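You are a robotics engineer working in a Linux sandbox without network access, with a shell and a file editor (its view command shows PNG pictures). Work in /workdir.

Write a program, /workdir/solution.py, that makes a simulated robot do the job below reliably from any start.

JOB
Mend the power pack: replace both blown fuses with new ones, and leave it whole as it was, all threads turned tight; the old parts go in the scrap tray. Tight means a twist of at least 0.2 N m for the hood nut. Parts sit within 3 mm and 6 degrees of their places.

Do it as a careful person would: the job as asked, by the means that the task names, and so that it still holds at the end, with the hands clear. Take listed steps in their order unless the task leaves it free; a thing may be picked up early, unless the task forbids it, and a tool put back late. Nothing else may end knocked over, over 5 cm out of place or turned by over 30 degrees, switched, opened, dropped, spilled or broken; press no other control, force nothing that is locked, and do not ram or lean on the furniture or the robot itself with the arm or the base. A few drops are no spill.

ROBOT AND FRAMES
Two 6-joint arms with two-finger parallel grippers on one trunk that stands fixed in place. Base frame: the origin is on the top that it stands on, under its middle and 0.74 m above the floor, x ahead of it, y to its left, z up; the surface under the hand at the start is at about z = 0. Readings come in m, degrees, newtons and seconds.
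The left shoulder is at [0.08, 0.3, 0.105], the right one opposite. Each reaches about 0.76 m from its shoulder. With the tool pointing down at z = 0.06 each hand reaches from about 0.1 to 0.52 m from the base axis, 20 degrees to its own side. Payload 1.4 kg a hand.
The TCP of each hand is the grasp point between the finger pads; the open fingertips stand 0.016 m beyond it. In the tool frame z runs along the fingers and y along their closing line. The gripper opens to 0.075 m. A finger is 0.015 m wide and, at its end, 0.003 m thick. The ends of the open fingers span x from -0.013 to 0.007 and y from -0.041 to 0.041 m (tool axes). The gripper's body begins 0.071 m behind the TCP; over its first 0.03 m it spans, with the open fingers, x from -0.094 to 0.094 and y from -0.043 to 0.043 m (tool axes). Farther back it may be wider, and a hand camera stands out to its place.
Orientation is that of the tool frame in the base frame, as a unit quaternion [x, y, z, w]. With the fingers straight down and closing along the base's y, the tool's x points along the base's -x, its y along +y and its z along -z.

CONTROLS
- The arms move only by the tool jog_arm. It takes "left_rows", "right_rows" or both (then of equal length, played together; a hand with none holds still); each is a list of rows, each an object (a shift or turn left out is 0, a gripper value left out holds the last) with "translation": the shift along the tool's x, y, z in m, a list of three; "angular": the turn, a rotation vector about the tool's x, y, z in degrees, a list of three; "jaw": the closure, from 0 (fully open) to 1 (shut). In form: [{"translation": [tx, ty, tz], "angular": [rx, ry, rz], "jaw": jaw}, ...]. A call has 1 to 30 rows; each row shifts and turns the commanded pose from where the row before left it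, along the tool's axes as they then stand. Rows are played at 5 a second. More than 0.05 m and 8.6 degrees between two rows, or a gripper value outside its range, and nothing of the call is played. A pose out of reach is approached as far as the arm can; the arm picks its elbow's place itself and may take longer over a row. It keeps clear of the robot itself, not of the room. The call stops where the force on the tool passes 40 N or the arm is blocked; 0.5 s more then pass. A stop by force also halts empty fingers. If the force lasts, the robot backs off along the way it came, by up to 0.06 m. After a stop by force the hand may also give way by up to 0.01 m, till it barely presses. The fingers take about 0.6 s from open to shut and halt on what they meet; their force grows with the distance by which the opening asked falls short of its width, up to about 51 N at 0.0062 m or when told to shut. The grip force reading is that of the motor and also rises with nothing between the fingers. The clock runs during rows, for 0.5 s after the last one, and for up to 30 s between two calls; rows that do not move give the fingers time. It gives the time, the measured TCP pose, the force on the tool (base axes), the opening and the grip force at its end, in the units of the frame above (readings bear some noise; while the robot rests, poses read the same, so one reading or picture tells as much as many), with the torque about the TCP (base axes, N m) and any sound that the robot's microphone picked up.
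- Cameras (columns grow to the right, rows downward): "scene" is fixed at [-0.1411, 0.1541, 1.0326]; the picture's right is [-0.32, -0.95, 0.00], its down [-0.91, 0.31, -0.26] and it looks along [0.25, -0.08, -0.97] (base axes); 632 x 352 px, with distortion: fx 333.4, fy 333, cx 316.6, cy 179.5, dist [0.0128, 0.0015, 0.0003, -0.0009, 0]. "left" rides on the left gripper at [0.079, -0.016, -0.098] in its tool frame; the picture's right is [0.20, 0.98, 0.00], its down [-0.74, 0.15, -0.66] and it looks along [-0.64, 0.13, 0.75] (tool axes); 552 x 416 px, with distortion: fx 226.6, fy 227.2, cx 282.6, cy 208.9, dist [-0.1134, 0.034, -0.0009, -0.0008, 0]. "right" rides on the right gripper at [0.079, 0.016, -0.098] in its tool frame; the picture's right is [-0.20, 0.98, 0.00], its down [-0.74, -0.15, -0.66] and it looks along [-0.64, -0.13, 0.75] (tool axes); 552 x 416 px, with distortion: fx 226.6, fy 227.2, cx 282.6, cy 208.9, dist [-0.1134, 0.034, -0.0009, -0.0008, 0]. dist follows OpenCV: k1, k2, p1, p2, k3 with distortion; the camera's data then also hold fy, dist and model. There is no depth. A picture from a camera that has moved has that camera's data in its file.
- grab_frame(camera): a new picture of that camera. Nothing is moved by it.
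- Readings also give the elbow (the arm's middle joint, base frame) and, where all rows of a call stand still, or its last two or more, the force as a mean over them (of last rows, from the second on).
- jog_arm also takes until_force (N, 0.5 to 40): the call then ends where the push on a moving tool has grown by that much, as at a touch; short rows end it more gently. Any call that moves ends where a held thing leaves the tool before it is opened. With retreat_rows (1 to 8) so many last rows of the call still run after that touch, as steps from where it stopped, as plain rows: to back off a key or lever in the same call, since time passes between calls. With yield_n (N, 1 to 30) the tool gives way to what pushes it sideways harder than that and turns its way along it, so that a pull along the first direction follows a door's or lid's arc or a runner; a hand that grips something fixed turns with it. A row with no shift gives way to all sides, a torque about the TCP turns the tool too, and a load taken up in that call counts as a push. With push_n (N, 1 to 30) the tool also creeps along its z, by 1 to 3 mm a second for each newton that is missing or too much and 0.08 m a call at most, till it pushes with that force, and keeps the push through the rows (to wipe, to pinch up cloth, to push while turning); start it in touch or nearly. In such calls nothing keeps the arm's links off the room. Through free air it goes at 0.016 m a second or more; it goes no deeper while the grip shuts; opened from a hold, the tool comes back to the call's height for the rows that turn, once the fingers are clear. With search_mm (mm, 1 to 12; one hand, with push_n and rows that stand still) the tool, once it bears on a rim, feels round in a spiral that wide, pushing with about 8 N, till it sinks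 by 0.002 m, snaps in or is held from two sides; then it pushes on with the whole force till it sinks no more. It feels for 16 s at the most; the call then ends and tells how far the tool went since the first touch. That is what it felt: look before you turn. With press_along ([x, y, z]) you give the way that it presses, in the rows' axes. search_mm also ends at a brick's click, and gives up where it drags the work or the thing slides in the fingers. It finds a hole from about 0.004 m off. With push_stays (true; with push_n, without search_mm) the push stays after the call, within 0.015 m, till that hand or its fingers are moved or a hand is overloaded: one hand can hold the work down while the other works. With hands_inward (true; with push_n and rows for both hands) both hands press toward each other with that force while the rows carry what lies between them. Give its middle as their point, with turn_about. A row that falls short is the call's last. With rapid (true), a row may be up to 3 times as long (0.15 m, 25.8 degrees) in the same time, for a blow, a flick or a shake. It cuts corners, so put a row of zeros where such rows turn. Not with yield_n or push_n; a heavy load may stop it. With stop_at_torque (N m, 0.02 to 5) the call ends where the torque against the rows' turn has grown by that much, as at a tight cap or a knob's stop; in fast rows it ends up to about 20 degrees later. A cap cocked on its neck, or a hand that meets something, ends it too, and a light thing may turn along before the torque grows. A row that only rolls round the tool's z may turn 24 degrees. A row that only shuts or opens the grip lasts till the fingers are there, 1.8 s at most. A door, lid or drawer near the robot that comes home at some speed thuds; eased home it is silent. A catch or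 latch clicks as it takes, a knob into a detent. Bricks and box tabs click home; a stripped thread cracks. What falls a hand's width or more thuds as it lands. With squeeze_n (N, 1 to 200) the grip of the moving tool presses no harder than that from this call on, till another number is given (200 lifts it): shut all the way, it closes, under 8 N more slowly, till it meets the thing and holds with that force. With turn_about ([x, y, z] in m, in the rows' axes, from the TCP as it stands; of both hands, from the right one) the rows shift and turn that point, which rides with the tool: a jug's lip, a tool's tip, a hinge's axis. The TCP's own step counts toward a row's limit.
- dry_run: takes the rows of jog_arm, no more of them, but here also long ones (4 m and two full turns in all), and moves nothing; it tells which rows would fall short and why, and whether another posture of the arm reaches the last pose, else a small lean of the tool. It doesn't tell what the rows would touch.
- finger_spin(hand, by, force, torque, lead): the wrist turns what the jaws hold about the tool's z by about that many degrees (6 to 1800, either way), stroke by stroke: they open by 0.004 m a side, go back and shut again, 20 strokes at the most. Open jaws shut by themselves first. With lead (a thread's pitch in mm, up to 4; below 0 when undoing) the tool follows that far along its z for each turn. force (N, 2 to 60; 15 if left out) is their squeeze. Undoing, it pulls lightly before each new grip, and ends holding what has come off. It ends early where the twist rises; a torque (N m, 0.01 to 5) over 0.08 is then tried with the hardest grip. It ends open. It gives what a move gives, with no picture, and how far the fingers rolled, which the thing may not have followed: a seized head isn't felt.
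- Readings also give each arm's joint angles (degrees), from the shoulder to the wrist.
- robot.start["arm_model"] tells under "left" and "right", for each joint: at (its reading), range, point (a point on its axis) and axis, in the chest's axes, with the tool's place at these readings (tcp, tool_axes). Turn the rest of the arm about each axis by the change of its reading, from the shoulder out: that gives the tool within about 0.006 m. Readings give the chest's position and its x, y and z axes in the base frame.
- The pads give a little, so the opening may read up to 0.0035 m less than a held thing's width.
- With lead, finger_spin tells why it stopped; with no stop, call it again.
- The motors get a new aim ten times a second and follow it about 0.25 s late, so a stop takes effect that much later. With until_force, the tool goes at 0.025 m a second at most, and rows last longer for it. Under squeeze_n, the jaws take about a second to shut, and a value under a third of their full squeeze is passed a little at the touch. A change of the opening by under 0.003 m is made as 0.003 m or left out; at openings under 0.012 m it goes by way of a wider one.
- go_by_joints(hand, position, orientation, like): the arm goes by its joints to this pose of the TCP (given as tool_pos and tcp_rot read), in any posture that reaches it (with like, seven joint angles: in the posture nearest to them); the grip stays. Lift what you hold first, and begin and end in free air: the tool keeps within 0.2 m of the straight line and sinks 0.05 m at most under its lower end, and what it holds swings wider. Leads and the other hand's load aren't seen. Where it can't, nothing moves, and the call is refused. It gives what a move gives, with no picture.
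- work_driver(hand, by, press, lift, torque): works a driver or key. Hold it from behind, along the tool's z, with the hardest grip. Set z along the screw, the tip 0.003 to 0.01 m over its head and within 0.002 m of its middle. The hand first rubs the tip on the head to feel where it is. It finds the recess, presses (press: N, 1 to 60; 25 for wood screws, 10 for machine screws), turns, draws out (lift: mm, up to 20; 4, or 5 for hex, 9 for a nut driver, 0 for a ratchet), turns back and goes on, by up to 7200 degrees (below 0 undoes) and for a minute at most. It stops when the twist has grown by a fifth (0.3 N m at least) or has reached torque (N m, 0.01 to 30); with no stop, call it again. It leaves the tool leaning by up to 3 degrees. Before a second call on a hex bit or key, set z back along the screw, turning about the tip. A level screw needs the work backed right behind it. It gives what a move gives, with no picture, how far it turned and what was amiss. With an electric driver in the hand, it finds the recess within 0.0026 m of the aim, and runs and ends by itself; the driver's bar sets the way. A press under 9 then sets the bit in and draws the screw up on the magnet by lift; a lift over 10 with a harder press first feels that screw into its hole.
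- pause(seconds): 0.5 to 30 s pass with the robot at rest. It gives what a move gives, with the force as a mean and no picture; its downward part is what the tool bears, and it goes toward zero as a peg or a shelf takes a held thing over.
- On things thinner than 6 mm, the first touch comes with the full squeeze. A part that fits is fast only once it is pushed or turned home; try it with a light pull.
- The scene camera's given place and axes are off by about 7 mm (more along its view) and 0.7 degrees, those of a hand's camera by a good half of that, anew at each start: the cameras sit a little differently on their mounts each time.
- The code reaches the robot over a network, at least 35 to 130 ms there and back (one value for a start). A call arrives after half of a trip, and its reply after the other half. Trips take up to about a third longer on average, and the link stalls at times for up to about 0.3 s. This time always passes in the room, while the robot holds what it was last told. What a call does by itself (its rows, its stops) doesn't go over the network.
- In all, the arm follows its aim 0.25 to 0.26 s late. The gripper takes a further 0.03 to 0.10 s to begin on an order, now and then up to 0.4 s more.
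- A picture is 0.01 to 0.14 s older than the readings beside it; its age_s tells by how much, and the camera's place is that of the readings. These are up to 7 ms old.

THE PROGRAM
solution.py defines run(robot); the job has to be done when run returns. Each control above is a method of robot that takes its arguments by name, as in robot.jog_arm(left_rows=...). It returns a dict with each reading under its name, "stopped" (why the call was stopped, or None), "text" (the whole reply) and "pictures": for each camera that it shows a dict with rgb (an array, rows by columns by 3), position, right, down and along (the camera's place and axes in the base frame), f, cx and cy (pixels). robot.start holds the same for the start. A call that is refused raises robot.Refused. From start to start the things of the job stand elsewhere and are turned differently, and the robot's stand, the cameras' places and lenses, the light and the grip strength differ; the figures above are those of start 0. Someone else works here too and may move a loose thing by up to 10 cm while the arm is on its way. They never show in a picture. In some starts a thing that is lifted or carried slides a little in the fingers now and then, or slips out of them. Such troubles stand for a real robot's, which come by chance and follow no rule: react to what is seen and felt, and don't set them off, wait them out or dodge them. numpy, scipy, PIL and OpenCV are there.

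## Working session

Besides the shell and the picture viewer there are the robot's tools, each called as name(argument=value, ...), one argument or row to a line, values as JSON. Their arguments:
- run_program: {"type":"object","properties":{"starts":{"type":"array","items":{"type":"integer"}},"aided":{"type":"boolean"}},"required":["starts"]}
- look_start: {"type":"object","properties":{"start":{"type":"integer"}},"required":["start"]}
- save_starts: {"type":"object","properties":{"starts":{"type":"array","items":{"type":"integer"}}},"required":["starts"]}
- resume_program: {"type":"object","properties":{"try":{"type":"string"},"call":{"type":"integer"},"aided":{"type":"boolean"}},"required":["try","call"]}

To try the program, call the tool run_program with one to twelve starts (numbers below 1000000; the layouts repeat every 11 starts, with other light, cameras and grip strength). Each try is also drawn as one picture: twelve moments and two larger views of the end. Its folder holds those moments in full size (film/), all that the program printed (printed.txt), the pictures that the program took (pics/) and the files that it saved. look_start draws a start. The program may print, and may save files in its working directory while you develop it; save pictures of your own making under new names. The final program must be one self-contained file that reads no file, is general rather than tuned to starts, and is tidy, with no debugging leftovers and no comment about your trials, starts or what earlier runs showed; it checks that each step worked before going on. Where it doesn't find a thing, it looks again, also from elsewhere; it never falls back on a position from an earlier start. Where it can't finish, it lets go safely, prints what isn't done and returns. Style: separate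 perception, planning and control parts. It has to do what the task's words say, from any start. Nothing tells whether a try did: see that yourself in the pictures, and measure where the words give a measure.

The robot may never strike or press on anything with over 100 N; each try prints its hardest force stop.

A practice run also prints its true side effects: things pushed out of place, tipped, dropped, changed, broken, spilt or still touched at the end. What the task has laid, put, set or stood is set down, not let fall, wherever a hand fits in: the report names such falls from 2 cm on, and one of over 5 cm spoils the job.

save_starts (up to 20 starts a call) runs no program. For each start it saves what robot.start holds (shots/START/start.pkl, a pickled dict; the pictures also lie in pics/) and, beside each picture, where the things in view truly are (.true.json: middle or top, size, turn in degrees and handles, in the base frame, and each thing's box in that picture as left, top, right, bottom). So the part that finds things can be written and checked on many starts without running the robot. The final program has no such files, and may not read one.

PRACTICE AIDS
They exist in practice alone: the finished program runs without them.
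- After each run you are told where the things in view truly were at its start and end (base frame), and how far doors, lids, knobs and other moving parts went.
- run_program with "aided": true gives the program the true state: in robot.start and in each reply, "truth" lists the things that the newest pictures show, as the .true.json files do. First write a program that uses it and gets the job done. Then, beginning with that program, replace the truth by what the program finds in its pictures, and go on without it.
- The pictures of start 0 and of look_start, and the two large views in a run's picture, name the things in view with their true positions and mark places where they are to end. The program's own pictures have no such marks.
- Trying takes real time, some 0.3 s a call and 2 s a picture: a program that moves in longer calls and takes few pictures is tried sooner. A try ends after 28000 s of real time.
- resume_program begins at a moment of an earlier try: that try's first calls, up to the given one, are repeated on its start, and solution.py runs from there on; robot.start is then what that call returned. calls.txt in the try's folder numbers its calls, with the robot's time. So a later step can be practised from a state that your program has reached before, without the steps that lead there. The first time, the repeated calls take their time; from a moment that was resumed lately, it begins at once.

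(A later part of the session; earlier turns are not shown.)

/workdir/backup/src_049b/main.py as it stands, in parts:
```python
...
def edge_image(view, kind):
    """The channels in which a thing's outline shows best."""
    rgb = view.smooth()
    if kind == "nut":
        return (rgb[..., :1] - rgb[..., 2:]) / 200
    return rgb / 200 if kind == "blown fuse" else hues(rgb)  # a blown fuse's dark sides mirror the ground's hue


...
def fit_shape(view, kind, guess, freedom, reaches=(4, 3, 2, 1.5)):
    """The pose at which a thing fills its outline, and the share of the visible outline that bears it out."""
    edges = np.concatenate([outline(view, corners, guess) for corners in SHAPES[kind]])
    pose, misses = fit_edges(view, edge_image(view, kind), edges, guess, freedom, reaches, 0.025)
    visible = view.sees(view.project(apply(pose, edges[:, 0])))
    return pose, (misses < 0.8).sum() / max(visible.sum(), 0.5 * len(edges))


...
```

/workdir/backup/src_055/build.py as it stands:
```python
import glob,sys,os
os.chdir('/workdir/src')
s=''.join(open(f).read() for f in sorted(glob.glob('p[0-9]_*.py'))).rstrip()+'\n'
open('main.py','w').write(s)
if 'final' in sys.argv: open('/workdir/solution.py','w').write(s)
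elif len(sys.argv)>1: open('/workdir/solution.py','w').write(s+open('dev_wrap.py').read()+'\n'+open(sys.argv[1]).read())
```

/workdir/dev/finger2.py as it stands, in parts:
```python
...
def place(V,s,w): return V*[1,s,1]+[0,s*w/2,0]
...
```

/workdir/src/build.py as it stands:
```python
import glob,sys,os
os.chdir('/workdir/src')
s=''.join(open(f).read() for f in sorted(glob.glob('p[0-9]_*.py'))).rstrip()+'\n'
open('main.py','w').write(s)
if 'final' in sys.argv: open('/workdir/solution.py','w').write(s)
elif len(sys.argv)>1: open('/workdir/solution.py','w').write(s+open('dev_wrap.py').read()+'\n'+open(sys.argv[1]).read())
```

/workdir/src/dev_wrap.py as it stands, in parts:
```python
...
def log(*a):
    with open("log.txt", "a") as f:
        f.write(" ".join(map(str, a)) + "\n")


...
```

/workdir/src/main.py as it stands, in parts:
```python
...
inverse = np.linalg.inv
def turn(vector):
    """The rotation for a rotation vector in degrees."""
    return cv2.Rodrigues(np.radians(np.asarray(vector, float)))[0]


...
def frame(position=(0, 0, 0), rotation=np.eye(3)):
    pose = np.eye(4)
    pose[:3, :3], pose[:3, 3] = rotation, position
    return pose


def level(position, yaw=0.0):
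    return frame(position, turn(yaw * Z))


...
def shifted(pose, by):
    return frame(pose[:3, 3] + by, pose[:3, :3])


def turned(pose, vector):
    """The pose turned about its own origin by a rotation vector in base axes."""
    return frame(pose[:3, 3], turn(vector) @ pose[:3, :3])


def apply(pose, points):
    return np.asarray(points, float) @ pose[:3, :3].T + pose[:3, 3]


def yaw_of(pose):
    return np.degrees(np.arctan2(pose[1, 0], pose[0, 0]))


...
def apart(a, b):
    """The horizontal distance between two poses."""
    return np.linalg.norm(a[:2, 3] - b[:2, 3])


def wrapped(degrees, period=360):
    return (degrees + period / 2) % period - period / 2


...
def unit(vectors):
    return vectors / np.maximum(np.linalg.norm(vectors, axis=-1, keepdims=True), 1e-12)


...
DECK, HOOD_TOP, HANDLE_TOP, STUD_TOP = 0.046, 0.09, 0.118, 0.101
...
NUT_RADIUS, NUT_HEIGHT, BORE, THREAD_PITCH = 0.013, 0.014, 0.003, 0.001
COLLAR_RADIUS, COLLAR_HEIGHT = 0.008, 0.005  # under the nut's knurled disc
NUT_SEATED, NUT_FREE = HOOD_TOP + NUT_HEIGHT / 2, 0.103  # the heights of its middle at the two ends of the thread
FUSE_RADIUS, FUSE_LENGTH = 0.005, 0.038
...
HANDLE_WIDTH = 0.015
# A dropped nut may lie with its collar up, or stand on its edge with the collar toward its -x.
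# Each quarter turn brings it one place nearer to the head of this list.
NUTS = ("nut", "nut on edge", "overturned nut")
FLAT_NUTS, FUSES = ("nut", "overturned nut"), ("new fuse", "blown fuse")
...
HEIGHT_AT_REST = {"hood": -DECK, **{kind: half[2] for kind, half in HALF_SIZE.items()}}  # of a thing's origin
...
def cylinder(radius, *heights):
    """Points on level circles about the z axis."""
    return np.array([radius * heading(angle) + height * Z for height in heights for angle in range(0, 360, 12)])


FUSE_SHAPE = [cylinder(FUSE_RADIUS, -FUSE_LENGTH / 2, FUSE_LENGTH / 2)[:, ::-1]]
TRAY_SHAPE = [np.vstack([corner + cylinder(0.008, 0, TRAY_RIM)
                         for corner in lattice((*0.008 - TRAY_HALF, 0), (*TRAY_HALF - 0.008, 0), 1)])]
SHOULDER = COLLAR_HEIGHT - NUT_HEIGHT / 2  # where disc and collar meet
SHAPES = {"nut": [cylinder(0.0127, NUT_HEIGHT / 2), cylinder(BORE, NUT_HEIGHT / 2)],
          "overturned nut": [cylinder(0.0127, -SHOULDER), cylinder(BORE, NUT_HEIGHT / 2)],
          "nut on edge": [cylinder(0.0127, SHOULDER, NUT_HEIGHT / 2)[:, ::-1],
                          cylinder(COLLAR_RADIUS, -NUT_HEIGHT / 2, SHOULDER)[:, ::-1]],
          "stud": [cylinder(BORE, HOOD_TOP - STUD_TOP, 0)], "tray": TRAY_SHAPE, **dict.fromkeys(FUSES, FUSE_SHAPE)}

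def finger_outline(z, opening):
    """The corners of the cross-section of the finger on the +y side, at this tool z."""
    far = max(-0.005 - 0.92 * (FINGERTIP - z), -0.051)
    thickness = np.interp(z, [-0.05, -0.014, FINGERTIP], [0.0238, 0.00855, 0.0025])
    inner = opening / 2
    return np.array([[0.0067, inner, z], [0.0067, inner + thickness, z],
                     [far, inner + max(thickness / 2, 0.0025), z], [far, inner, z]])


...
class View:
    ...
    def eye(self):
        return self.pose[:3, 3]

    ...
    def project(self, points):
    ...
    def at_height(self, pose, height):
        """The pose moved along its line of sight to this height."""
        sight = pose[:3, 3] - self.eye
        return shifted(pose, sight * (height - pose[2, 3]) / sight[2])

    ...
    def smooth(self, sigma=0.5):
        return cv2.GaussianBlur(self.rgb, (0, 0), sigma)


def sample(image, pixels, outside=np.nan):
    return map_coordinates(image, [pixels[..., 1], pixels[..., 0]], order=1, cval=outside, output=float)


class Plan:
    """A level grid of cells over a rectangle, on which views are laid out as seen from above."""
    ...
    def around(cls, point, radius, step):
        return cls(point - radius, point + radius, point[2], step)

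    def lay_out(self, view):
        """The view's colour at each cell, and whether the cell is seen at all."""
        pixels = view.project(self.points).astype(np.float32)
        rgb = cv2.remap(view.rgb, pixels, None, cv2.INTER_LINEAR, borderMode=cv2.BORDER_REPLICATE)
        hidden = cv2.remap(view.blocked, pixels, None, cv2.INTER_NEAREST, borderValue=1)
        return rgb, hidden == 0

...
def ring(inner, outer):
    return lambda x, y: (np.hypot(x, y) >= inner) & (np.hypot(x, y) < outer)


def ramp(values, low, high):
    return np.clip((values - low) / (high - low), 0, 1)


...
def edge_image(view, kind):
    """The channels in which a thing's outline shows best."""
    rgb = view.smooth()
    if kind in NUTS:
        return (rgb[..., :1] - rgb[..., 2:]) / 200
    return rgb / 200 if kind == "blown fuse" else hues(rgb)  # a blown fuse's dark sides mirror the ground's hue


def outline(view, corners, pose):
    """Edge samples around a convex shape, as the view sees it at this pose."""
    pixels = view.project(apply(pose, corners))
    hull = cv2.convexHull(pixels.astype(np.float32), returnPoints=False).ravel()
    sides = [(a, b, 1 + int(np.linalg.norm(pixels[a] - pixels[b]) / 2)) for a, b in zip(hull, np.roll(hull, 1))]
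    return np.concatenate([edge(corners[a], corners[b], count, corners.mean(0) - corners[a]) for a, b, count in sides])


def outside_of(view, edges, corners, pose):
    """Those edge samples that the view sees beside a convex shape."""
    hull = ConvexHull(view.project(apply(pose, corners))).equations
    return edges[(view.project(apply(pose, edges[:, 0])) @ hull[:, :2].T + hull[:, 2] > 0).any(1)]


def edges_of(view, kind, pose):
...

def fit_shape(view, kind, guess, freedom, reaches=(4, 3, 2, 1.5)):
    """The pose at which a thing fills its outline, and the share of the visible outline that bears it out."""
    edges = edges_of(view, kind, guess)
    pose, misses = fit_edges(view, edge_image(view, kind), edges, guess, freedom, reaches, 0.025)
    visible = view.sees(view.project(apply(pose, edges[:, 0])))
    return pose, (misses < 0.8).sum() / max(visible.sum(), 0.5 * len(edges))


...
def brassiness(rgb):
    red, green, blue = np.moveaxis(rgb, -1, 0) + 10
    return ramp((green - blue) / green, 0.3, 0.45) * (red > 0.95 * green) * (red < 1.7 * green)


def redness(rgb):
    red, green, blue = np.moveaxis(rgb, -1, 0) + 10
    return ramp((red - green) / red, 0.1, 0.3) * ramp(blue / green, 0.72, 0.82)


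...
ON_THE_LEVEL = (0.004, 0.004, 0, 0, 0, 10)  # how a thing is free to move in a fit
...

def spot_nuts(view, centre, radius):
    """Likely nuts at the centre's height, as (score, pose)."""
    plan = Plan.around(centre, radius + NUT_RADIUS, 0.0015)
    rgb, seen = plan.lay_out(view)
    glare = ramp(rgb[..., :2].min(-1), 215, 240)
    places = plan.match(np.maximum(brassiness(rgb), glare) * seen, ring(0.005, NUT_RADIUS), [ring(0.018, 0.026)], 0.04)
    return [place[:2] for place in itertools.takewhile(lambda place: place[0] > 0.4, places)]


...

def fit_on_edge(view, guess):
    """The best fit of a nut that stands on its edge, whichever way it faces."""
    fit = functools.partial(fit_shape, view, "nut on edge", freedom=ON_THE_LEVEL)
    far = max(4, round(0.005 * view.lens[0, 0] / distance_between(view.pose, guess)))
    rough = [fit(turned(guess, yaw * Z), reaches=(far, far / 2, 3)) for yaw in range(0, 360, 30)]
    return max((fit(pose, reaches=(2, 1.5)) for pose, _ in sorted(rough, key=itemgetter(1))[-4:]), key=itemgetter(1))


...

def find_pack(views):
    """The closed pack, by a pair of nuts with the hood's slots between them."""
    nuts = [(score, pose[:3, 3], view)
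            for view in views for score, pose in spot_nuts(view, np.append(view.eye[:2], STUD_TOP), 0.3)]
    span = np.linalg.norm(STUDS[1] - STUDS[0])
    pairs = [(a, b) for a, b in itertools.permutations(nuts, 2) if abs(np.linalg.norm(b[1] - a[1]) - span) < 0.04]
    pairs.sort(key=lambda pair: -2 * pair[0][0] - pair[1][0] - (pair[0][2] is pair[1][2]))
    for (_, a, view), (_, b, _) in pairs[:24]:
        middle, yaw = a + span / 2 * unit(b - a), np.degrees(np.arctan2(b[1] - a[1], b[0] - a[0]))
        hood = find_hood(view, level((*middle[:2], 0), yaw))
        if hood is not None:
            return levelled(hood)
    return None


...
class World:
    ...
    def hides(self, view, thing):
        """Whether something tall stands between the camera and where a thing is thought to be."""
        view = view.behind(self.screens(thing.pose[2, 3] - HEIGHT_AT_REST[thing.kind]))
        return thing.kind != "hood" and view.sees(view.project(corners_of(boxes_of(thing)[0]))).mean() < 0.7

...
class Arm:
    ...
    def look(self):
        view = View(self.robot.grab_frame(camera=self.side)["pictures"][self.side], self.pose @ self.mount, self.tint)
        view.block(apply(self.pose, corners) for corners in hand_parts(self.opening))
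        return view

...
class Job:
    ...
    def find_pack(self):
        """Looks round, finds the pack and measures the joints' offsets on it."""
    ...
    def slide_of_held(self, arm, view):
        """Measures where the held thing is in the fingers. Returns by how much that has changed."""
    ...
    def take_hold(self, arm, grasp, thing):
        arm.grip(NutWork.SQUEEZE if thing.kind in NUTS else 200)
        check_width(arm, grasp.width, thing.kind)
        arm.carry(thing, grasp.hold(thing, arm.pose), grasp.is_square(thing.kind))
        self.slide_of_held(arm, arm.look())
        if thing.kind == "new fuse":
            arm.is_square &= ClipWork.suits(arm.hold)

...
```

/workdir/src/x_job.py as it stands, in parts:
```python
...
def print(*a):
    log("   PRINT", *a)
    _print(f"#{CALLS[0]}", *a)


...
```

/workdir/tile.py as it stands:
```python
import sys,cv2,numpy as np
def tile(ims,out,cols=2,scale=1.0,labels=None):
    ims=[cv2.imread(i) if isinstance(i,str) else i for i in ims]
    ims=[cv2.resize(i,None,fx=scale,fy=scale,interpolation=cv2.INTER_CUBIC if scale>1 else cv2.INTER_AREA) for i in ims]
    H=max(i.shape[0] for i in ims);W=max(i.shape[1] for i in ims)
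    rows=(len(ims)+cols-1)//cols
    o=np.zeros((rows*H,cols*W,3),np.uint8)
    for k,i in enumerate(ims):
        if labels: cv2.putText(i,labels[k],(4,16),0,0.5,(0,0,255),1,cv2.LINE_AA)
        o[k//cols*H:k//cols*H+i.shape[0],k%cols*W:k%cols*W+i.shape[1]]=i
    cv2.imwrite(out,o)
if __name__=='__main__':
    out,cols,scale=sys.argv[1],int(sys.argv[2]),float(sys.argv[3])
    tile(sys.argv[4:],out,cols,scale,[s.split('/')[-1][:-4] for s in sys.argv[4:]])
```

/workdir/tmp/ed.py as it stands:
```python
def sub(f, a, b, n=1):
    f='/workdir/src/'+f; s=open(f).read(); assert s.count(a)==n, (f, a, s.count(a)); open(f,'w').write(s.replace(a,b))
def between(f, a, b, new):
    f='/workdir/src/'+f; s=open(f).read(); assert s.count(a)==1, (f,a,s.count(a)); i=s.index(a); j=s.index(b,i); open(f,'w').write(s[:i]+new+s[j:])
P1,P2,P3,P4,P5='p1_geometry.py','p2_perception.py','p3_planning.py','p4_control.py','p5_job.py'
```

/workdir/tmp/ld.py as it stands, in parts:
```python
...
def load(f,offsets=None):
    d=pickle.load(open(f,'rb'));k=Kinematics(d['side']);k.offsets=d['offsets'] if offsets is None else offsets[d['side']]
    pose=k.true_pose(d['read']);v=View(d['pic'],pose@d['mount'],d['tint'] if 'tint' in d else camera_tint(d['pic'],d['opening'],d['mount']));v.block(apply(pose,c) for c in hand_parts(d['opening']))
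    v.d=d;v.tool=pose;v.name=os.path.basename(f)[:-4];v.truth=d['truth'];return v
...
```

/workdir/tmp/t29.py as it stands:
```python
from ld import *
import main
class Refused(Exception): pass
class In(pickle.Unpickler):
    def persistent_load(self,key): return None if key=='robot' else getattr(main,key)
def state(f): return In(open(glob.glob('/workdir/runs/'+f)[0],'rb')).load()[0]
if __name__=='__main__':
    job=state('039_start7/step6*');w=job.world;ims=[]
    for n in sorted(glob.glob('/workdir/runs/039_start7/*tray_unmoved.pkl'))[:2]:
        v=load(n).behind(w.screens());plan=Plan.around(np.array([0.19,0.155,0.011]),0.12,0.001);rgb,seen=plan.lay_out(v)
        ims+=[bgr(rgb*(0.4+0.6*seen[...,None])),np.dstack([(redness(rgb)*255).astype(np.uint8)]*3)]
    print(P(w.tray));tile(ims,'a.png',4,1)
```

View /workdir/tmp/a.png

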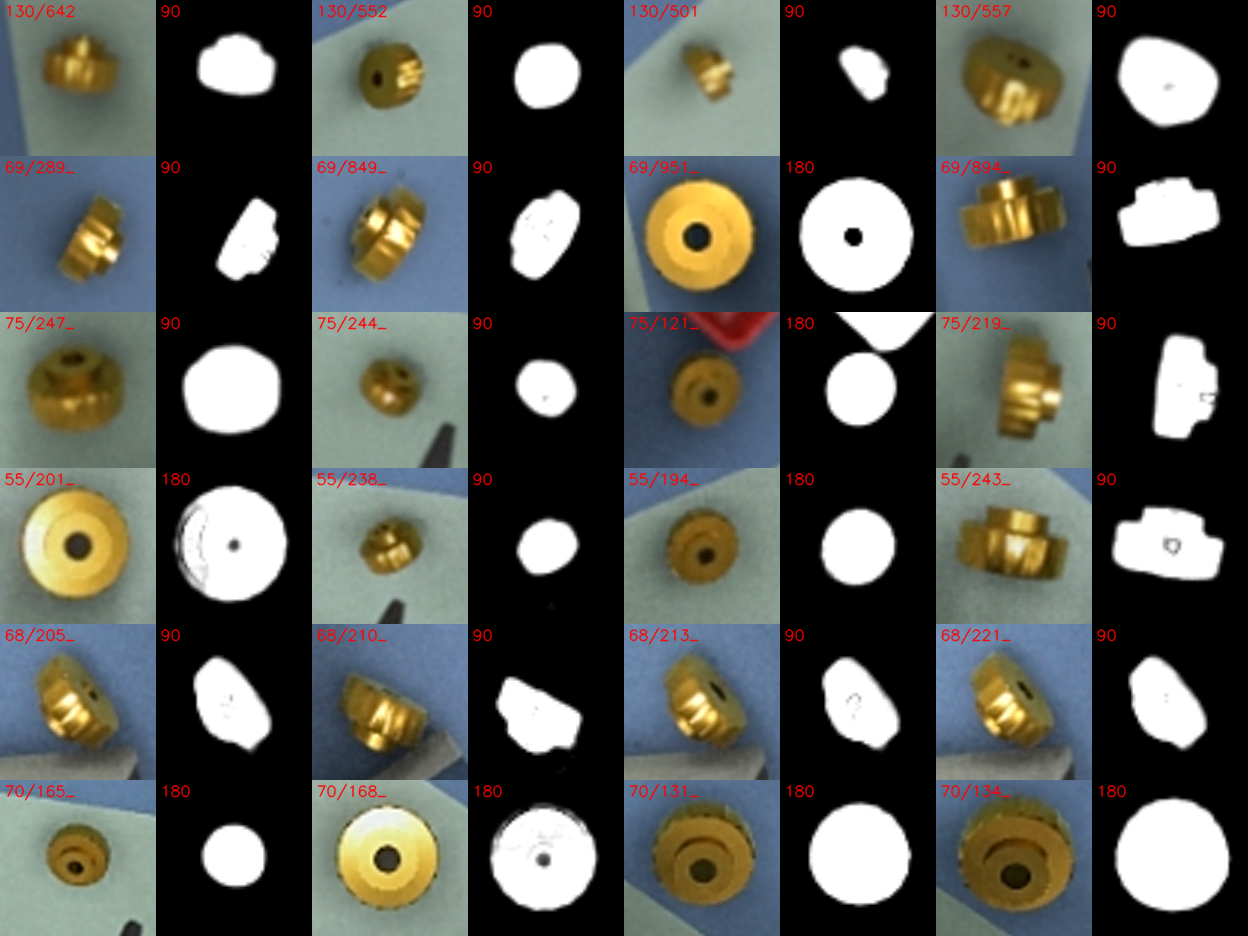

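```bash
cd /workdir/tmp; cat > nutj.py <<'E'
from ld import *
UPRIGHT_SOLID=[cylinder(0.0127, SHOULDER, NUT_HEIGHT / 2),cylinder(COLLAR_RADIUS, -NUT_HEIGHT / 2, SHOULDER)]
TILT={"nut":0,"nut on edge":90,"overturned nut":180}
class Judge:
    def __init__(self,view,spot,step=0.0005,lo=0.2,hi=0.5):
        self.view,self.plan=view,Plan.around(spot[:3,3],0.035,step)
        rgb,seen=self.plan.lay_out(view)
        red,green,blue=np.moveaxis(rgb,-1,0)+10
        pale=np.minimum(red,green)
        self.brass=np.maximum(ramp(np.log(pale/blue),lo,hi),ramp(pale,215,245)).astype(np.float32)*seen
        self.seen=seen.astype(np.float32);self.red=np.log(red);self.spot=spot
    def cast(self,points):
        sight=points-self.view.eye
        on=self.view.eye+sight*((self.spot[2,3]-self.view.eye[2])/sight[:,2:])
        cells=(on-self.plan.points[0,0])[:,:2]/self.plan.step
        m=np.zeros(self.seen.shape,np.uint8)
        cv2.fillConvexPoly(m,cv2.convexHull((cells*16).round().astype(np.int32)),1,shift=4)
        return m
    def judge(self,kind,pose):
        body=pose@frame(rotation=turn(TILT[kind]*Y))
        m=np.maximum(*[self.cast(apply(body,c)) for c in UPRIGHT_SOLID]).astype(np.float32)
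        r=16;core=m[r:-r,r:-r]
        both=cv2.matchTemplate(self.brass,core,cv2.TM_CCORR);vis=cv2.matchTemplate(self.seen,core,cv2.TM_CCORR)
        near=cv2.matchTemplate(self.brass,cv2.dilate(core,cv2.getStructuringElement(cv2.MORPH_ELLIPSE,(21,21))),cv2.TM_CCORR)
        iou=both/np.maximum(vis+near-both,0.6*core.sum())
        iy,ix=np.unravel_index(iou.argmax(),iou.shape)
        pose=shifted(pose,np.array([ix-r,iy-r,0])*self.plan.step);body=pose@frame(rotation=turn(TILT[kind]*Y))
        facing=unit(apply(inverse(body),self.view.eye))[2];z=np.sign(facing)*NUT_HEIGHT/2
        bore,face=(self.cast(apply(body,cylinder(rr,z)))>0 for rr in (0.0025,0.007))
        wide=self.cast(apply(body,cylinder(0.004,z)))>0
        ok=self.seen>0
        dark=np.median(self.red[face&~wide&ok])-np.mean(self.red[bore&ok]) if (bore&ok).any() and (face&~wide&ok).any() else 0
        return float(iou.max()),float(dark),abs(facing),pose
def hyps(view,spot,surface=0.0,**k):
    J=Judge(view,spot,**k);out=[]
    for kind in NUTS:
        g=view.at_height(spot,surface+HEIGHT_AT_REST[kind])
        for yaw in range(0,360,10) if kind=='nut on edge' else (0,):
            out.append((kind,yaw,*J.judge(kind,level(g[:3,3],yaw))))
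    return out
E
cat > t132.py <<'E'
from nutj import *
from multiprocessing import Pool
cv2.setNumThreads(1)
S=pickle.load(open('nutset2.p','rb'))
def one(a):
    f,c,t=a;v=load(f)
    sp=spot_nuts(v,np.append(c[:2],0.007),0.025)
    if not sp: return f,c,t,None,None,0
    ty=[o['yaw'] for o in v.truth if 'centre' in o and np.allclose(o['centre'],c)][0]
    t0=time.process_time();h=hyps(v,sp[0][1])
    s=v.eye-c
    return f,c,t,ty,h,time.process_time()-t0,np.degrees(np.arccos(s[2]/np.linalg.norm(s))),np.linalg.norm(s),sp[0][0]
with Pool(2) as p: R=p.map(one,S,8)
pickle.dump(R,open('t132.p','wb'))
E
time python3 t132.py; cat > t133.py <<'E'
from ld import *
R=pickle.load(open('t132.p','rb'))
print('no spot',[(r[0][14:],r[2]) for r in R if r[4] is None]);R=[r for r in R if r[4]];print('time',np.mean([r[5] for r in R]))
def tk(t): return 'nut' if t<15 else 'overturned nut' if t>160 else 'nut on edge'
for W,CAP in ((0,1),(0.05,0.6),(0.1,0.6),(0.15,0.6),(0.1,1.0),(0.15,1.0),(0.25,0.5)):
    conf={};ye=[]
    for f,c,t,ty,h,_,th,d,s in R:
        b=max(h,key=lambda x:x[2]+W*np.clip(x[3],-0.0,CAP))
        key=(tk(t)[-4:],b[0][-4:],'steep' if th<20 else '');conf[key]=conf.get(key,0)+1
        if tk(t)==b[0]=='nut on edge': ye.append(abs(wrapped(b[1]-ty-90,180)))
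    print(W,CAP,sorted(conf.items()),np.percentile(ye,[50,90,97,100]))
for k in NUTS:
    a=[max(x[2] for x in r[4] if x[0]==k) for r in R if tk(r[2])==k];print(k,np.percentile(a,[0,2,10,50,90]))
E
python3 t133.py
```

```text
no spot [('048_start53/662_l_set_down.pkl', 0), ('049_start64/342_l_set_down.pkl', 0), ('049_start64/345_l_close_in.pkl', 0), ('049_start64/348_l_close_in.pkl', 0), ('049_start64/351_l_close_in.pkl', 0), ('049_start65/297_l_close_in.pkl', 0), ('049_start65/300_l_close_in.pkl', 0), ('049_start65/304_l_close_in.pkl', 0), ('049_start65/307_l_close_in.pkl', 0), ('049_start65/310_l_close_in.pkl', 0), ('053_start68/194_r_search.pkl', 90), ('056_start130/636_l_search.pkl', 90), ('056_start130/700_l_search.pkl', 90)]
time 0.19266699772500026
0 1 [((' nut', ' nut', ''), 10), ((' nut', ' nut', 'steep'), 21), ((' nut', 'edge', ''), 8), (('edge', ' nut', ''), 7), (('edge', 'edge', ''), 95), (('edge', 'edge', 'steep'), 44), (('nut', ' nut', ''), 458), (('nut', ' nut', 'steep'), 29), (('nut', 'edge', ''), 78), (('nut', 'edge', 'steep'), 1), (('nut', 'nut', ''), 7), (('nut', 'nut', 'steep'), 2)] [ 6.   13.   18.72 50.  ]
0.05 0.6 [((' nut', ' nut', ''), 16), ((' nut', ' nut', 'steep'), 21), ((' nut', 'edge', ''), 2), (('edge', ' nut', ''), 6), (('edge', 'edge', ''), 96), (('edge', 'edge', 'steep'), 44), (('nut', ' nut', ''), 475), (('nut', ' nut', 'steep'), 29), (('nut', 'edge', ''), 39), (('nut', 'edge', 'steep'), 1), (('nut', 'nut', ''), 29), (('nut', 'nut', 'steep'), 2)] [ 6.   13.   18.66 50.  ]
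0.1 0.6 [((' nut', ' nut', ''), 18), ((' nut', ' nut', 'steep'), 21), (('edge', ' nut', ''), 6), (('edge', 'edge', ''), 96), (('edge', 'edge', 'steep'), 44), (('nut', ' nut', ''), 377), (('nut', ' nut', 'steep'), 29), (('nut', 'edge', ''), 15), (('nut', 'edge', 'steep'), 1), (('nut', 'nut', ''), 151), (('nut', 'nut', 'steep'), 2)] [ 4. 13. 13. 52.]
0.15 0.6 [((' nut', ' nut', ''), 18), ((' nut', ' nut', 'steep'), 21), (('edge', ' nut', ''), 6), (('edge', 'edge', ''), 96), (('edge', 'edge', 'steep'), 44), (('nut', ' nut', ''), 307), (('nut', ' nut', 'steep'), 30), (('nut', 'edge', ''), 7), (('nut', 'nut', ''), 229), (('nut', 'nut', 'steep'), 2)] [ 3. 13. 13. 62.]
0.1 1.0 [((' nut', ' nut', ''), 18), ((' nut', ' nut', 'steep'), 21), (('edge', ' nut', ''), 6), (('edge', 'edge', ''), 96), (('edge', 'edge', 'steep'), 44), (('nut', ' nut', ''), 261), (('nut', ' nut', 'steep'), 28), (('nut', 'edge', ''), 14), (('nut', 'edge', 'steep'), 1), (('nut', 'nut', ''), 268), (('nut', 'nut', 'steep'), 3)] [ 3.5 13.  13.  52. ]
0.15 1.0 [((' nut', ' nut', ''), 18), ((' nut', ' nut', 'steep'), 21), (('edge', ' nut', ''), 6), (('edge', 'edge', ''), 96), (('edge', 'edge', 'steep'), 44), (('nut', ' nut', ''), 115), (('nut', ' nut', 'steep'), 27), (('nut', 'edge', ''), 7), (('nut', 'nut', ''), 421), (('nut', 'nut', 'steep'), 5)] [ 3. 13. 13. 62.]
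0.25 0.5 [((' nut', ' nut', ''), 18), ((' nut', ' nut', 'steep'), 21), (('edge', ' nut', ''), 4), (('edge', 'edge', ''), 98), (('edge', 'edge', 'steep'), 44), (('nut', ' nut', ''), 295), (('nut', ' nut', 'steep'), 30), (('nut', 'edge', ''), 1), (('nut', 'nut', ''), 247), (('nut', 'nut', 'steep'), 2)] [ 3.5 13.  13.  62. ]
nut [0.4414 0.7784 0.8138 0.8636 0.9109]
nut on edge [0.7375 0.7523 0.7868 0.8341 0.8869]
overturned nut [0.683  0.7558 0.8412 0.8843 0.9351]
real	1m33.835s
user	3m5.033s
sys	0m0.317s
```

```bash
cd /workdir/tmp; cat > t134.py <<'E'
from nutj import *
import random
R=[r for r in pickle.load(open('t132.p','rb')) if r[4]];random.seed(2);random.shuffle(R)
sel=[r for r in R if r[2]<15 and r[7]<0.2][:6]+[r for r in R if 80<r[2]<100 and r[7]<0.2][:8]+[r for r in R if r[2]>160 and r[7]<0.2][:2]
ims=[];lab=[]
for f,c,t,ty,h,*_ in sel:
    v=load(f);sp=spot_nuts(v,np.append(c[:2],0.007),0.025)[0][1];J=Judge(v,sp)
    k='nut' if t<15 else 'overturned nut' if t>160 else 'nut on edge'
    b=max((x for x in h if x[0]==k and (k!='nut on edge' or abs(wrapped(x[1]-ty-90,180))<8)),key=lambda x:x[2]+0.1*x[3])
    body=b[5]@frame(rotation=turn(TILT[k]*Y));m=np.maximum(*[J.cast(apply(body,c)) for c in UPRIGHT_SOLID])
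    a=bgr(J.plan.lay_out(v)[0]);e=np.dstack([(J.brass*255).astype(np.uint8)]*3)
    for im in (a,e):
        im=cv2.resize(im[28:-28,28:-28],None,fx=1.85,fy=1.85,interpolation=cv2.INTER_CUBIC)
        mm=cv2.resize(m[28:-28,28:-28]*255,None,fx=1.85,fy=1.85)>127
        cv2.drawContours(im,cv2.findContours(mm.astype(np.uint8),cv2.RETR_LIST,cv2.CHAIN_APPROX_NONE)[0],-1,(0,0,255),1);ims.append(im)
    lab+=[f.split('start')[1][:7],'%.2f %.2f'%b[2:4]]
tile(ims,'a.png',8,1,lab)
E
python3 t134.py
```

```text
(no output)
```

View /workdir/tmp/a.png

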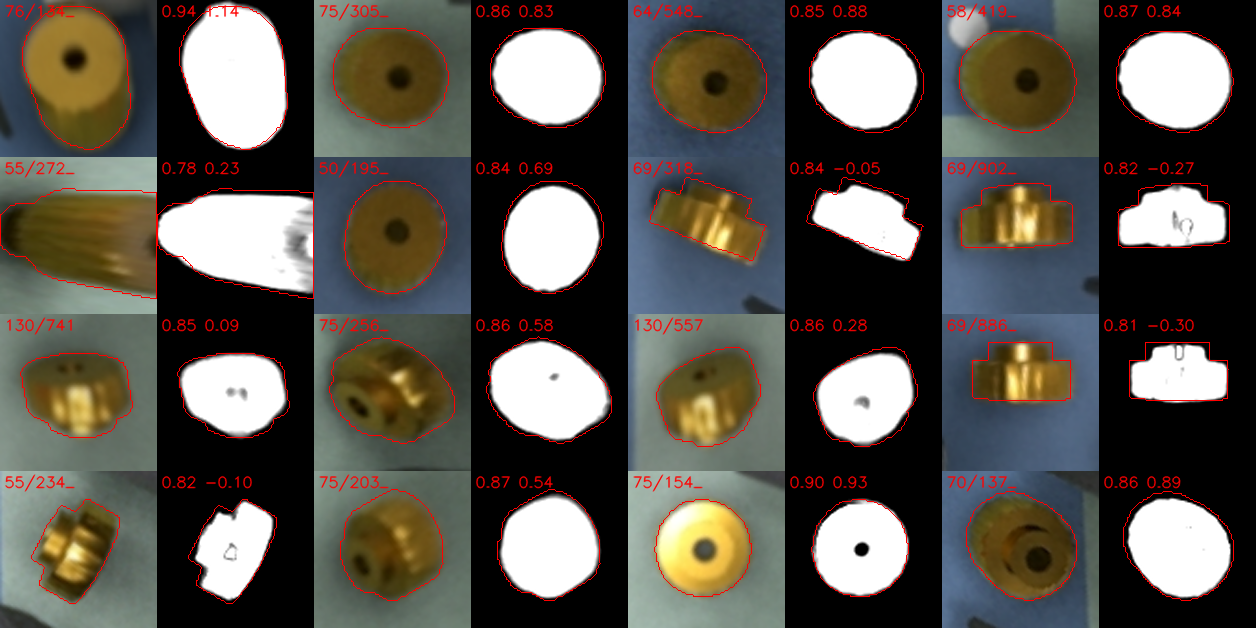

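```bash
cd /workdir/tmp; cat > nutj.py <<'E'
from ld import *
SOLID=[cylinder(0.0122, SHOULDER+0.0005, NUT_HEIGHT / 2-0.0005),cylinder(COLLAR_RADIUS-0.0005, 0.0005-NUT_HEIGHT / 2, SHOULDER+0.0005)]
class Judge:
    def __init__(self,view,spot,step=0.0005,lo=0.15,hi=0.45):
        self.view,self.plan=view,Plan.around(spot[:3,3],0.032,step)
        rgb,seen=self.plan.lay_out(view)
        red,green,blue=np.moveaxis(rgb,-1,0)+10
        pale=np.minimum(red,green)
        self.brass=np.maximum(ramp(np.log(pale/blue),lo,hi),ramp(pale,200,230)).astype(np.float32)*seen
        self.seen=seen.astype(np.float32);self.red=np.log(red);self.spot=spot;self.rgb=view.smooth()
    def cast(self,points):
        sight=points-self.view.eye
        on=self.view.eye+sight*((self.spot[2,3]-self.view.eye[2])/sight[:,2:])
        cells=(on-self.plan.points[0,0])[:,:2]/self.plan.step
        m=np.zeros(self.seen.shape,np.float32)
        cv2.fillConvexPoly(m,cv2.convexHull((cells*16).round().astype(np.int32)),1,shift=4)
        return m
    def judge(self,kind,pose):
        lie=frame(rotation=turn(90*NUTS.index(kind)*Y))
        m=np.maximum(*[self.cast(apply(pose@lie,c)) for c in SOLID])
        r=14;core=m[r:-r,r:-r]
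        both=cv2.matchTemplate(self.brass,core,cv2.TM_CCORR);vis=cv2.matchTemplate(self.seen,core,cv2.TM_CCORR)
        near=cv2.matchTemplate(self.brass,cv2.dilate(core,np.ones((15,15))),cv2.TM_CCORR)
        iou=both/np.maximum(vis+near-both,0.6*core.sum())
        top=np.argwhere(iou>iou.max()-0.01).mean(0)
        pose=shifted(pose,np.array([top[1]-r,top[0]-r,0])*self.plan.step);body=pose@lie
        facing=unit(apply(inverse(body),self.view.eye))[2];z=np.sign(facing)*NUT_HEIGHT/2
        rings=[np.log(sample(self.rgb[...,0],self.view.project(apply(body,cylinder(rr,z))),0)+10) for rr in (0.001,0.0022,0.0042,0.006)]
        return float(iou.max()),np.array(rings),abs(facing),pose
def hyps(view,spot,surface=0.0,**k):
    J=Judge(view,spot,**k);out=[]
    for kind in NUTS:
        g=view.at_height(spot,surface+HEIGHT_AT_REST[kind])
        for yaw in range(0,360,10) if kind=='nut on edge' else (0,):
            out.append((kind,yaw,*J.judge(kind,level(g[:3,3],yaw))))
    return out
E
time python3 t132.py; cat > t133.py <<'E'
from ld import *
R=pickle.load(open('t132.p','rb'))
R=[r for r in R if r[4]];print('time',np.mean([r[5] for r in R]))
def tk(t): return 'nut' if t<15 else 'overturned nut' if t>160 else 'nut on edge'
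N={'nut':'U','overturned nut':'O','nut on edge':'E'}
B={'mean':lambda g:np.median(g[2:])-g[:2].mean(),'pair':lambda g:np.clip(g[2]-g[1],-0.5,0.5).mean(),'pair2':lambda g:np.clip(g[2:].min(0)-g[:2].max(0),-0.3,0.3).mean()*2,'pair3':lambda g:np.clip(g[2]-g[:2].mean(0),-0.3,0.3).mean()*2}
for name,bf in B.items():
  for W in (0.1,0.2,0.3):
    conf={};ye=[];mg=[]
    for f,c,t,ty,h,_,th,d,s in R:
        sc=lambda x:x[2]+W*np.clip(bf(x[3]),0,1)*min(1,x[4]/0.4)
        b=max(h,key=sc)
        key=N[tk(t)]+N[b[0]]+('s' if th<20 else '')
        if key[0]!=key[1]: conf[key]=conf.get(key,0)+1
        if tk(t)==b[0]=='nut on edge': ye.append(abs(wrapped(b[1]-ty-90,180)))
        mg.append(max(sc(x) for x in h if x[0]==tk(t))-max(sc(x) for x in h if x[0]!=tk(t)))
    print(name,W,sorted(conf.items()),np.percentile(ye,[50,90,97,100]),np.percentile(mg,[0,1,5,50]).round(3))
for k in NUTS:
    a=[max(x[2] for x in r[4] if x[0]==k) for r in R if tk(r[2])==k];print(k,np.percentile(a,[0,2,10,50,90]))
E
python3 t133.py
```

```text
time 0.21966972103289462
mean 0.1 [('EO', 2), ('OUs', 18), ('UE', 1), ('UO', 9), ('UOs', 3)] [ 3.  7.  7. 50.] [-0.278 -0.04   0.005  0.063]
mean 0.2 [('EO', 2), ('OUs', 18), ('UE', 1), ('UOs', 2)] [ 3.  7.  7. 33.] [-0.261 -0.04   0.023  0.115]
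mean 0.3 [('EO', 2), ('OUs', 17), ('UE', 1), ('UOs', 1)] [ 3.  7.  7. 33.] [-0.243 -0.04   0.039  0.166]
pair 0.1 [('EO', 2), ('OUs', 18), ('UE', 1), ('UO', 16), ('UOs', 3)] [ 3.  7.  7. 50.] [-0.286 -0.04  -0.001  0.047]
pair 0.2 [('OUs', 18), ('UE', 1), ('UOs', 1)] [ 3.    7.   21.35 61.  ] [-0.276 -0.04   0.019  0.086]
pair 0.3 [('OUs', 18), ('UE', 1), ('UOs', 1)] [ 3.    7.   21.35 61.  ] [-0.267 -0.04   0.034  0.126]
pair2 0.1 [('EO', 2), ('OUs', 18), ('UE', 1), ('UO', 5), ('UOs', 3)] [ 3.  7.  7. 50.] [-0.288 -0.04   0.003  0.059]
pair2 0.2 [('OUs', 18), ('UE', 1), ('UOs', 2)] [ 3.    7.   21.35 61.  ] [-0.28  -0.04   0.024  0.113]
pair2 0.3 [('OUs', 18), ('UE', 1), ('UOs', 2)] [ 3.    7.   21.35 61.  ] [-0.273 -0.04   0.034  0.168]
pair3 0.1 [('EO', 1), ('OUs', 18), ('UE', 1), ('UO', 28), ('UOs', 7)] [ 3.    7.    8.36 61.  ] [-0.277 -0.04  -0.007  0.052]
pair3 0.2 [('OUs', 18), ('UE', 1), ('UO', 7), ('UOs', 6)] [ 3.    7.   21.35 61.  ] [-0.259 -0.04   0.003  0.102]
pair3 0.3 [('OUs', 18), ('UE', 1), ('UOs', 6)] [ 3.    7.   42.35 61.  ] [-0.241 -0.04   0.01   0.149]
nut [0.4983 0.8801 0.9152 0.9443 0.959 ]
nut on edge [0.8303 0.8433 0.8613 0.9064 0.9417]
overturned nut [0.8113 0.8607 0.8797 0.9175 0.9553]
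real	1m48.176s
user	3m31.784s
sys	0m0.575s
```

```bash
cd /workdir; grep -n "edges_of\|outside_of\|SHAPES\|fit_on_edge\|SHOULDER\|COLLAR" src/p*.py src/dev_wrap.py | cut -c1-150; cat > tmp/e5.py <<'E'
from ed import *
between(P1,'SHOULDER = COLLAR_HEIGHT','\n\ndef finger_outline','''SHAPES = {"nut": [cylinder(0.0127, NUT_HEIGHT / 2), cylinder(BORE, NUT_HEIGHT / 2)],
          "stud": [cylinder(BORE, HOOD_TOP - STUD_TOP, 0)], "tray": TRAY_SHAPE, **dict.fromkeys(FUSES, FUSE_SHAPE)}
NUT_BODY = [cylinder(0.0122, -0.0015, 0.0065), cylinder(0.0075, -0.0065, -0.0015)]  # disc and collar, less their blur
''')
sub(P1,'''COLLAR_RADIUS, COLLAR_HEIGHT = 0.008, 0.005  # under the nut's knurled disc
''','')
sub(P1,'''# A dropped nut may lie with its collar up, or stand on its edge with the collar toward its -x.
''','''# A nut is a disc on a collar. Dropped, it may lie with the collar up, or stand on its edge with that toward its -x.
''')
between(P2,'def outside_of(','def fit_shape(','')
sub(P2,'''    edges = edges_of(view, kind, guess)
''','''    edges = np.concatenate([outline(view, corners, guess) for corners in SHAPES[kind]])
''')
sub(P2,'''    if kind in NUTS:
        return (rgb[..., :1]''','''    if kind == "nut":
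        return (rgb[..., :1]''')
sub(P2,'''def spot_nuts(view, centre, radius):''','''def spot_nuts(view, centre, radius, least=0.4):''')
sub(P2,'''    glare = ramp(rgb[..., :2].min(-1), 215, 240)
    places = plan.match(np.maximum(brassiness(rgb), glare) * seen, ring(0.005, NUT_RADIUS), [ring(0.018, 0.026)], 0.04)
    return [place[:2] for place in itertools.takewhile(lambda place: place[0] > 0.4, places)]
''','''    brass = np.maximum(brassiness(rgb), glare(rgb)) * seen
    places = plan.match(brass, ring(0.005, NUT_RADIUS), [ring(0.018, 0.026)], 0.04)
    return [place[:2] for place in itertools.takewhile(lambda place: place[0] > least, places)]
''')
sub(P2,'''def redness(rgb):''','''def glare(rgb):
    return ramp(rgb[..., :2].min(-1), 215, 240)


def redness(rgb):''')
between(P2,'def fit_on_edge(','def find_pack(','''class Silhouette:
    """The brass around a spot, to be compared with the ways in which a nut can lie there."""

    PLAY = 14  # by how many cells the spot may be off

    def __init__(self, view, spot):
        self.view, self.plan = view, Plan.around(spot[:3, 3], 0.032, 0.0005)
        rgb, seen = self.plan.lay_out(view)
        yellow = ramp(np.log((rgb[..., :2].min(-1) + 10) / (rgb[..., 2] + 10)), 0.15, 0.45)  # also where it mirrors
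        self.seen = seen.astype(np.float32)
        self.brass = cv2.morphologyEx(np.maximum(yellow, glare(rgb)), cv2.MORPH_CLOSE, np.ones((5, 5))) * self.seen

    def cast(self, body):
        """The cells that a nut hides."""
        origin, eye, hidden = self.plan.points[0, 0], self.view.eye, np.zeros_like(self.seen)
        for corners in NUT_BODY:
            sight = apply(body, corners) - eye
            cells = (eye + sight * (origin - eye)[2] / sight[:, 2:] - origin)[:, :2] / self.plan.step
            cv2.fillConvexPoly(hidden, cv2.convexHull(np.int32(16 * cells)), 1, shift=4)
        return hidden[self.PLAY:-self.PLAY, self.PLAY:-self.PLAY]

    def bore_shows(self, body):
        """How much darker a nut's bore is than the face around it, if that is turned to the camera."""
        facing = unit(apply(inverse(body), self.view.eye))[2]
        rings = np.array([cylinder(radius, np.sign(facing) * NUT_HEIGHT / 2) for radius in (0.001, 0.0022, 0.0042, 0.006)])
        bore, face = np.split(np.log(sample(self.view.rgb[..., 0], self.view.project(apply(body, rings)), 0) + 10), 2)
        return np.clip(np.median(face) - bore.mean(), 0, 1) * min(1.0, abs(facing) / 0.4)

    def match(self, kind, guess):
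        """The certainty and the pose of a nut that lies like this near the guess."""
        lie = frame(rotation=turn(90 * NUTS.index(kind) * Y))
        shape = self.cast(guess @ lie)
        pairs = (self.brass, shape), (self.seen, shape), (self.brass, cv2.dilate(shape, np.ones((15, 15))))
        shared, seen, near = (cv2.matchTemplate(*pair, cv2.TM_CCORR) for pair in pairs)
        overlaps = shared / np.maximum(seen + near - shared, 0.6 * shape.sum())
        y, x = np.argwhere(overlaps > overlaps.max() - 0.01).mean(0) - self.PLAY
        pose = shifted(guess, (x * X + y * Y) * self.plan.step)
        return overlaps.max() + 0.3 * self.bore_shows(pose @ lie) - 0.27, pose


def find_nuts(view, kind, centre, radius):
    """The nuts on the surface where one of this kind would be at the centre, as (certainty, pose, how it may lie)."""
    found, surface = [], centre[2] - HEIGHT_AT_REST[kind]
    for _, spot in spot_nuts(view, centre, radius, least=0.3)[:6]:
        silhouette = Silhouette(view, spot)
        for lie in NUTS:
            guess, yaws = view.at_height(spot, surface + HEIGHT_AT_REST[lie]), range(0, 360, 8)
            matches = (silhouette.match(lie, turned(guess, yaw * Z)) for yaw in (yaws[:1] if lie in FLAT_NUTS else yaws))
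            found.append((*max(matches, key=itemgetter(0)), lie))
    return found


''')
sub(P5,'''        self.slide_of_held(arm, arm.look())
        if thing.kind == "new fuse":''','''        if thing.kind not in NUTS[1:]:
            self.slide_of_held(arm, arm.look())
        if thing.kind == "new fuse":''')
E
PYTHONPATH=/workdir/tmp python3 tmp/e5.py; cd src; python3 build.py; awk 'length>120' main.py; cd ../tmp; cat > t135.py <<'E'
from t29 import *
from multiprocessing import Pool
cv2.setNumThreads(1)
S=pickle.load(open('nutset2.p','rb'))
def one(a):
    f,c,t=a;v=load(f);t0=time.process_time()
    found=find_nuts(v,'nut',np.append(c[:2],0.007),0.025)
    ty=[o['yaw'] for o in v.truth if 'centre' in o and np.allclose(o['centre'],c)][0];s=v.eye-c
    old=None
    if t<15 and found:
        p=max((x for x in found if x[2]=='nut'),key=lambda x:x[0])[1];q,sh=fit_shape(v,'nut',p,ON_THE_LEVEL)
        if sh>0.6: old=apart(p,q)
    return f,c,t,ty,found,time.process_time()-t0,np.degrees(np.arccos(s[2]/np.linalg.norm(s))),np.linalg.norm(s),old
with Pool(2) as p: R=p.map(one,S,8)
pickle.dump(R,open('t135.p','wb'))
print('none',[r[0][14:] for r in R if not r[4]]);R=[r for r in R if r[4]];print('time',np.mean([r[5] for r in R]))
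def tk(t): return 'nut' if t<15 else 'overturned nut' if t>160 else 'nut on edge'
ye=[]
for f,c,t,ty,h,_,th,d,_ in R:
    b=max(h,key=lambda x:x[0]);own=max(x[0] for x in h if x[2]==tk(t))
    if b[2]!=tk(t) and (th>20 or b[0]-own>0.06) or own<0.52: print(f[14:],tk(t),'th%.0f d%.2f'%(th,d),b[2],'%.2f own %.2f'%(b[0],own))
    if tk(t)==b[2]=='nut on edge': ye.append(abs(wrapped(yaw_of(b[1])-ty-90,180)))
print(np.percentile(ye,[50,90,97,100]),np.percentile([r[8] for r in R if r[8]],[50,90,99,100]))
for k in NUTS: print(k,np.percentile([max(x[0] for x in r[4] if x[2]==k) for r in R if tk(r[2])==k],[0,2,10,50,90]))
E
time python3 t135.py
```

```text
src/p1_geometry.py:179:COLLAR_RADIUS, COLLAR_HEIGHT = 0.008, 0.005  # under the nut's knurled disc
src/p1_geometry.py:207:SHOULDER = COLLAR_HEIGHT - NUT_HEIGHT / 2  # where disc and collar meet
src/p1_geometry.py:208:SHAPES = {"nut": [cylinder(0.0127, NUT_HEIGHT / 2), cylinder(BORE, NUT_HEIGHT / 2)],
src/p1_geometry.py:209:          "overturned nut": [cylinder(0.0127, -SHOULDER), cylinder(BORE, NUT_HEIGHT / 2)],
src/p1_geometry.py:210:          "nut on edge": [cylinder(0.0127, SHOULDER, NUT_HEIGHT / 2)[:, ::-1],
src/p1_geometry.py:211:                          cylinder(COLLAR_RADIUS, -NUT_HEIGHT / 2, SHOULDER)[:, ::-1]],
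src/p2_perception.py:216:def outside_of(view, edges, corners, pose):
src/p2_perception.py:222:def edges_of(view, kind, pose):
src/p2_perception.py:223:    outlines = [outline(view, corners, pose) for corners in SHAPES[kind]]
src/p2_perception.py:225:        outlines = [outside_of(view, edges, other, pose) for edges, other in zip(outlines, SHAPES[kind][::-1])]
src/p2_perception.py:234:    edges = edges_of(view, kind, guess)
src/p2_perception.py:523:def fit_on_edge(view, guess):
src/p2_perception.py:538:        pose, share = fit_on_edge(view, view.at_height(spot, surface + NUT_RADIUS))
        rings = np.array([cylinder(radius, np.sign(facing) * NUT_HEIGHT / 2) for radius in (0.001, 0.0022, 0.0042, 0.006)])
            matches = (silhouette.match(lie, turned(guess, yaw * Z)) for yaw in (yaws[:1] if lie in FLAT_NUTS else yaws))
none ['048_start53/662_l_set_down.pkl', '049_start64/342_l_set_down.pkl', '049_start64/345_l_close_in.pkl', '049_start64/348_l_close_in.pkl', '049_start64/351_l_close_in.pkl', '049_start65/297_l_close_in.pkl', '049_start65/300_l_close_in.pkl', '049_start65/304_l_close_in.pkl', '049_start65/307_l_close_in.pkl', '049_start65/310_l_close_in.pkl', '053_start68/194_r_search.pkl']
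time 0.31916173487139127
053_start69/286_r_set_down.pkl nut on edge th71 d0.16 nut 0.67 own 0.64
053_start72/192_r_close_in.pkl nut th29 d0.18 nut on edge 0.55 own 0.29
[ 1.    4.    7.62 63.  ] [0.0003 0.0007 0.0013 0.0022]
nut [0.2856 0.79   0.8439 0.9459 0.9865]
nut on edge [0.5719 0.5811 0.5865 0.6432 0.8508]
overturned nut [0.6681 0.7908 0.8903 0.9269 0.9842]
real	2m26.643s
user	4m46.536s
sys	0m0.668s
```

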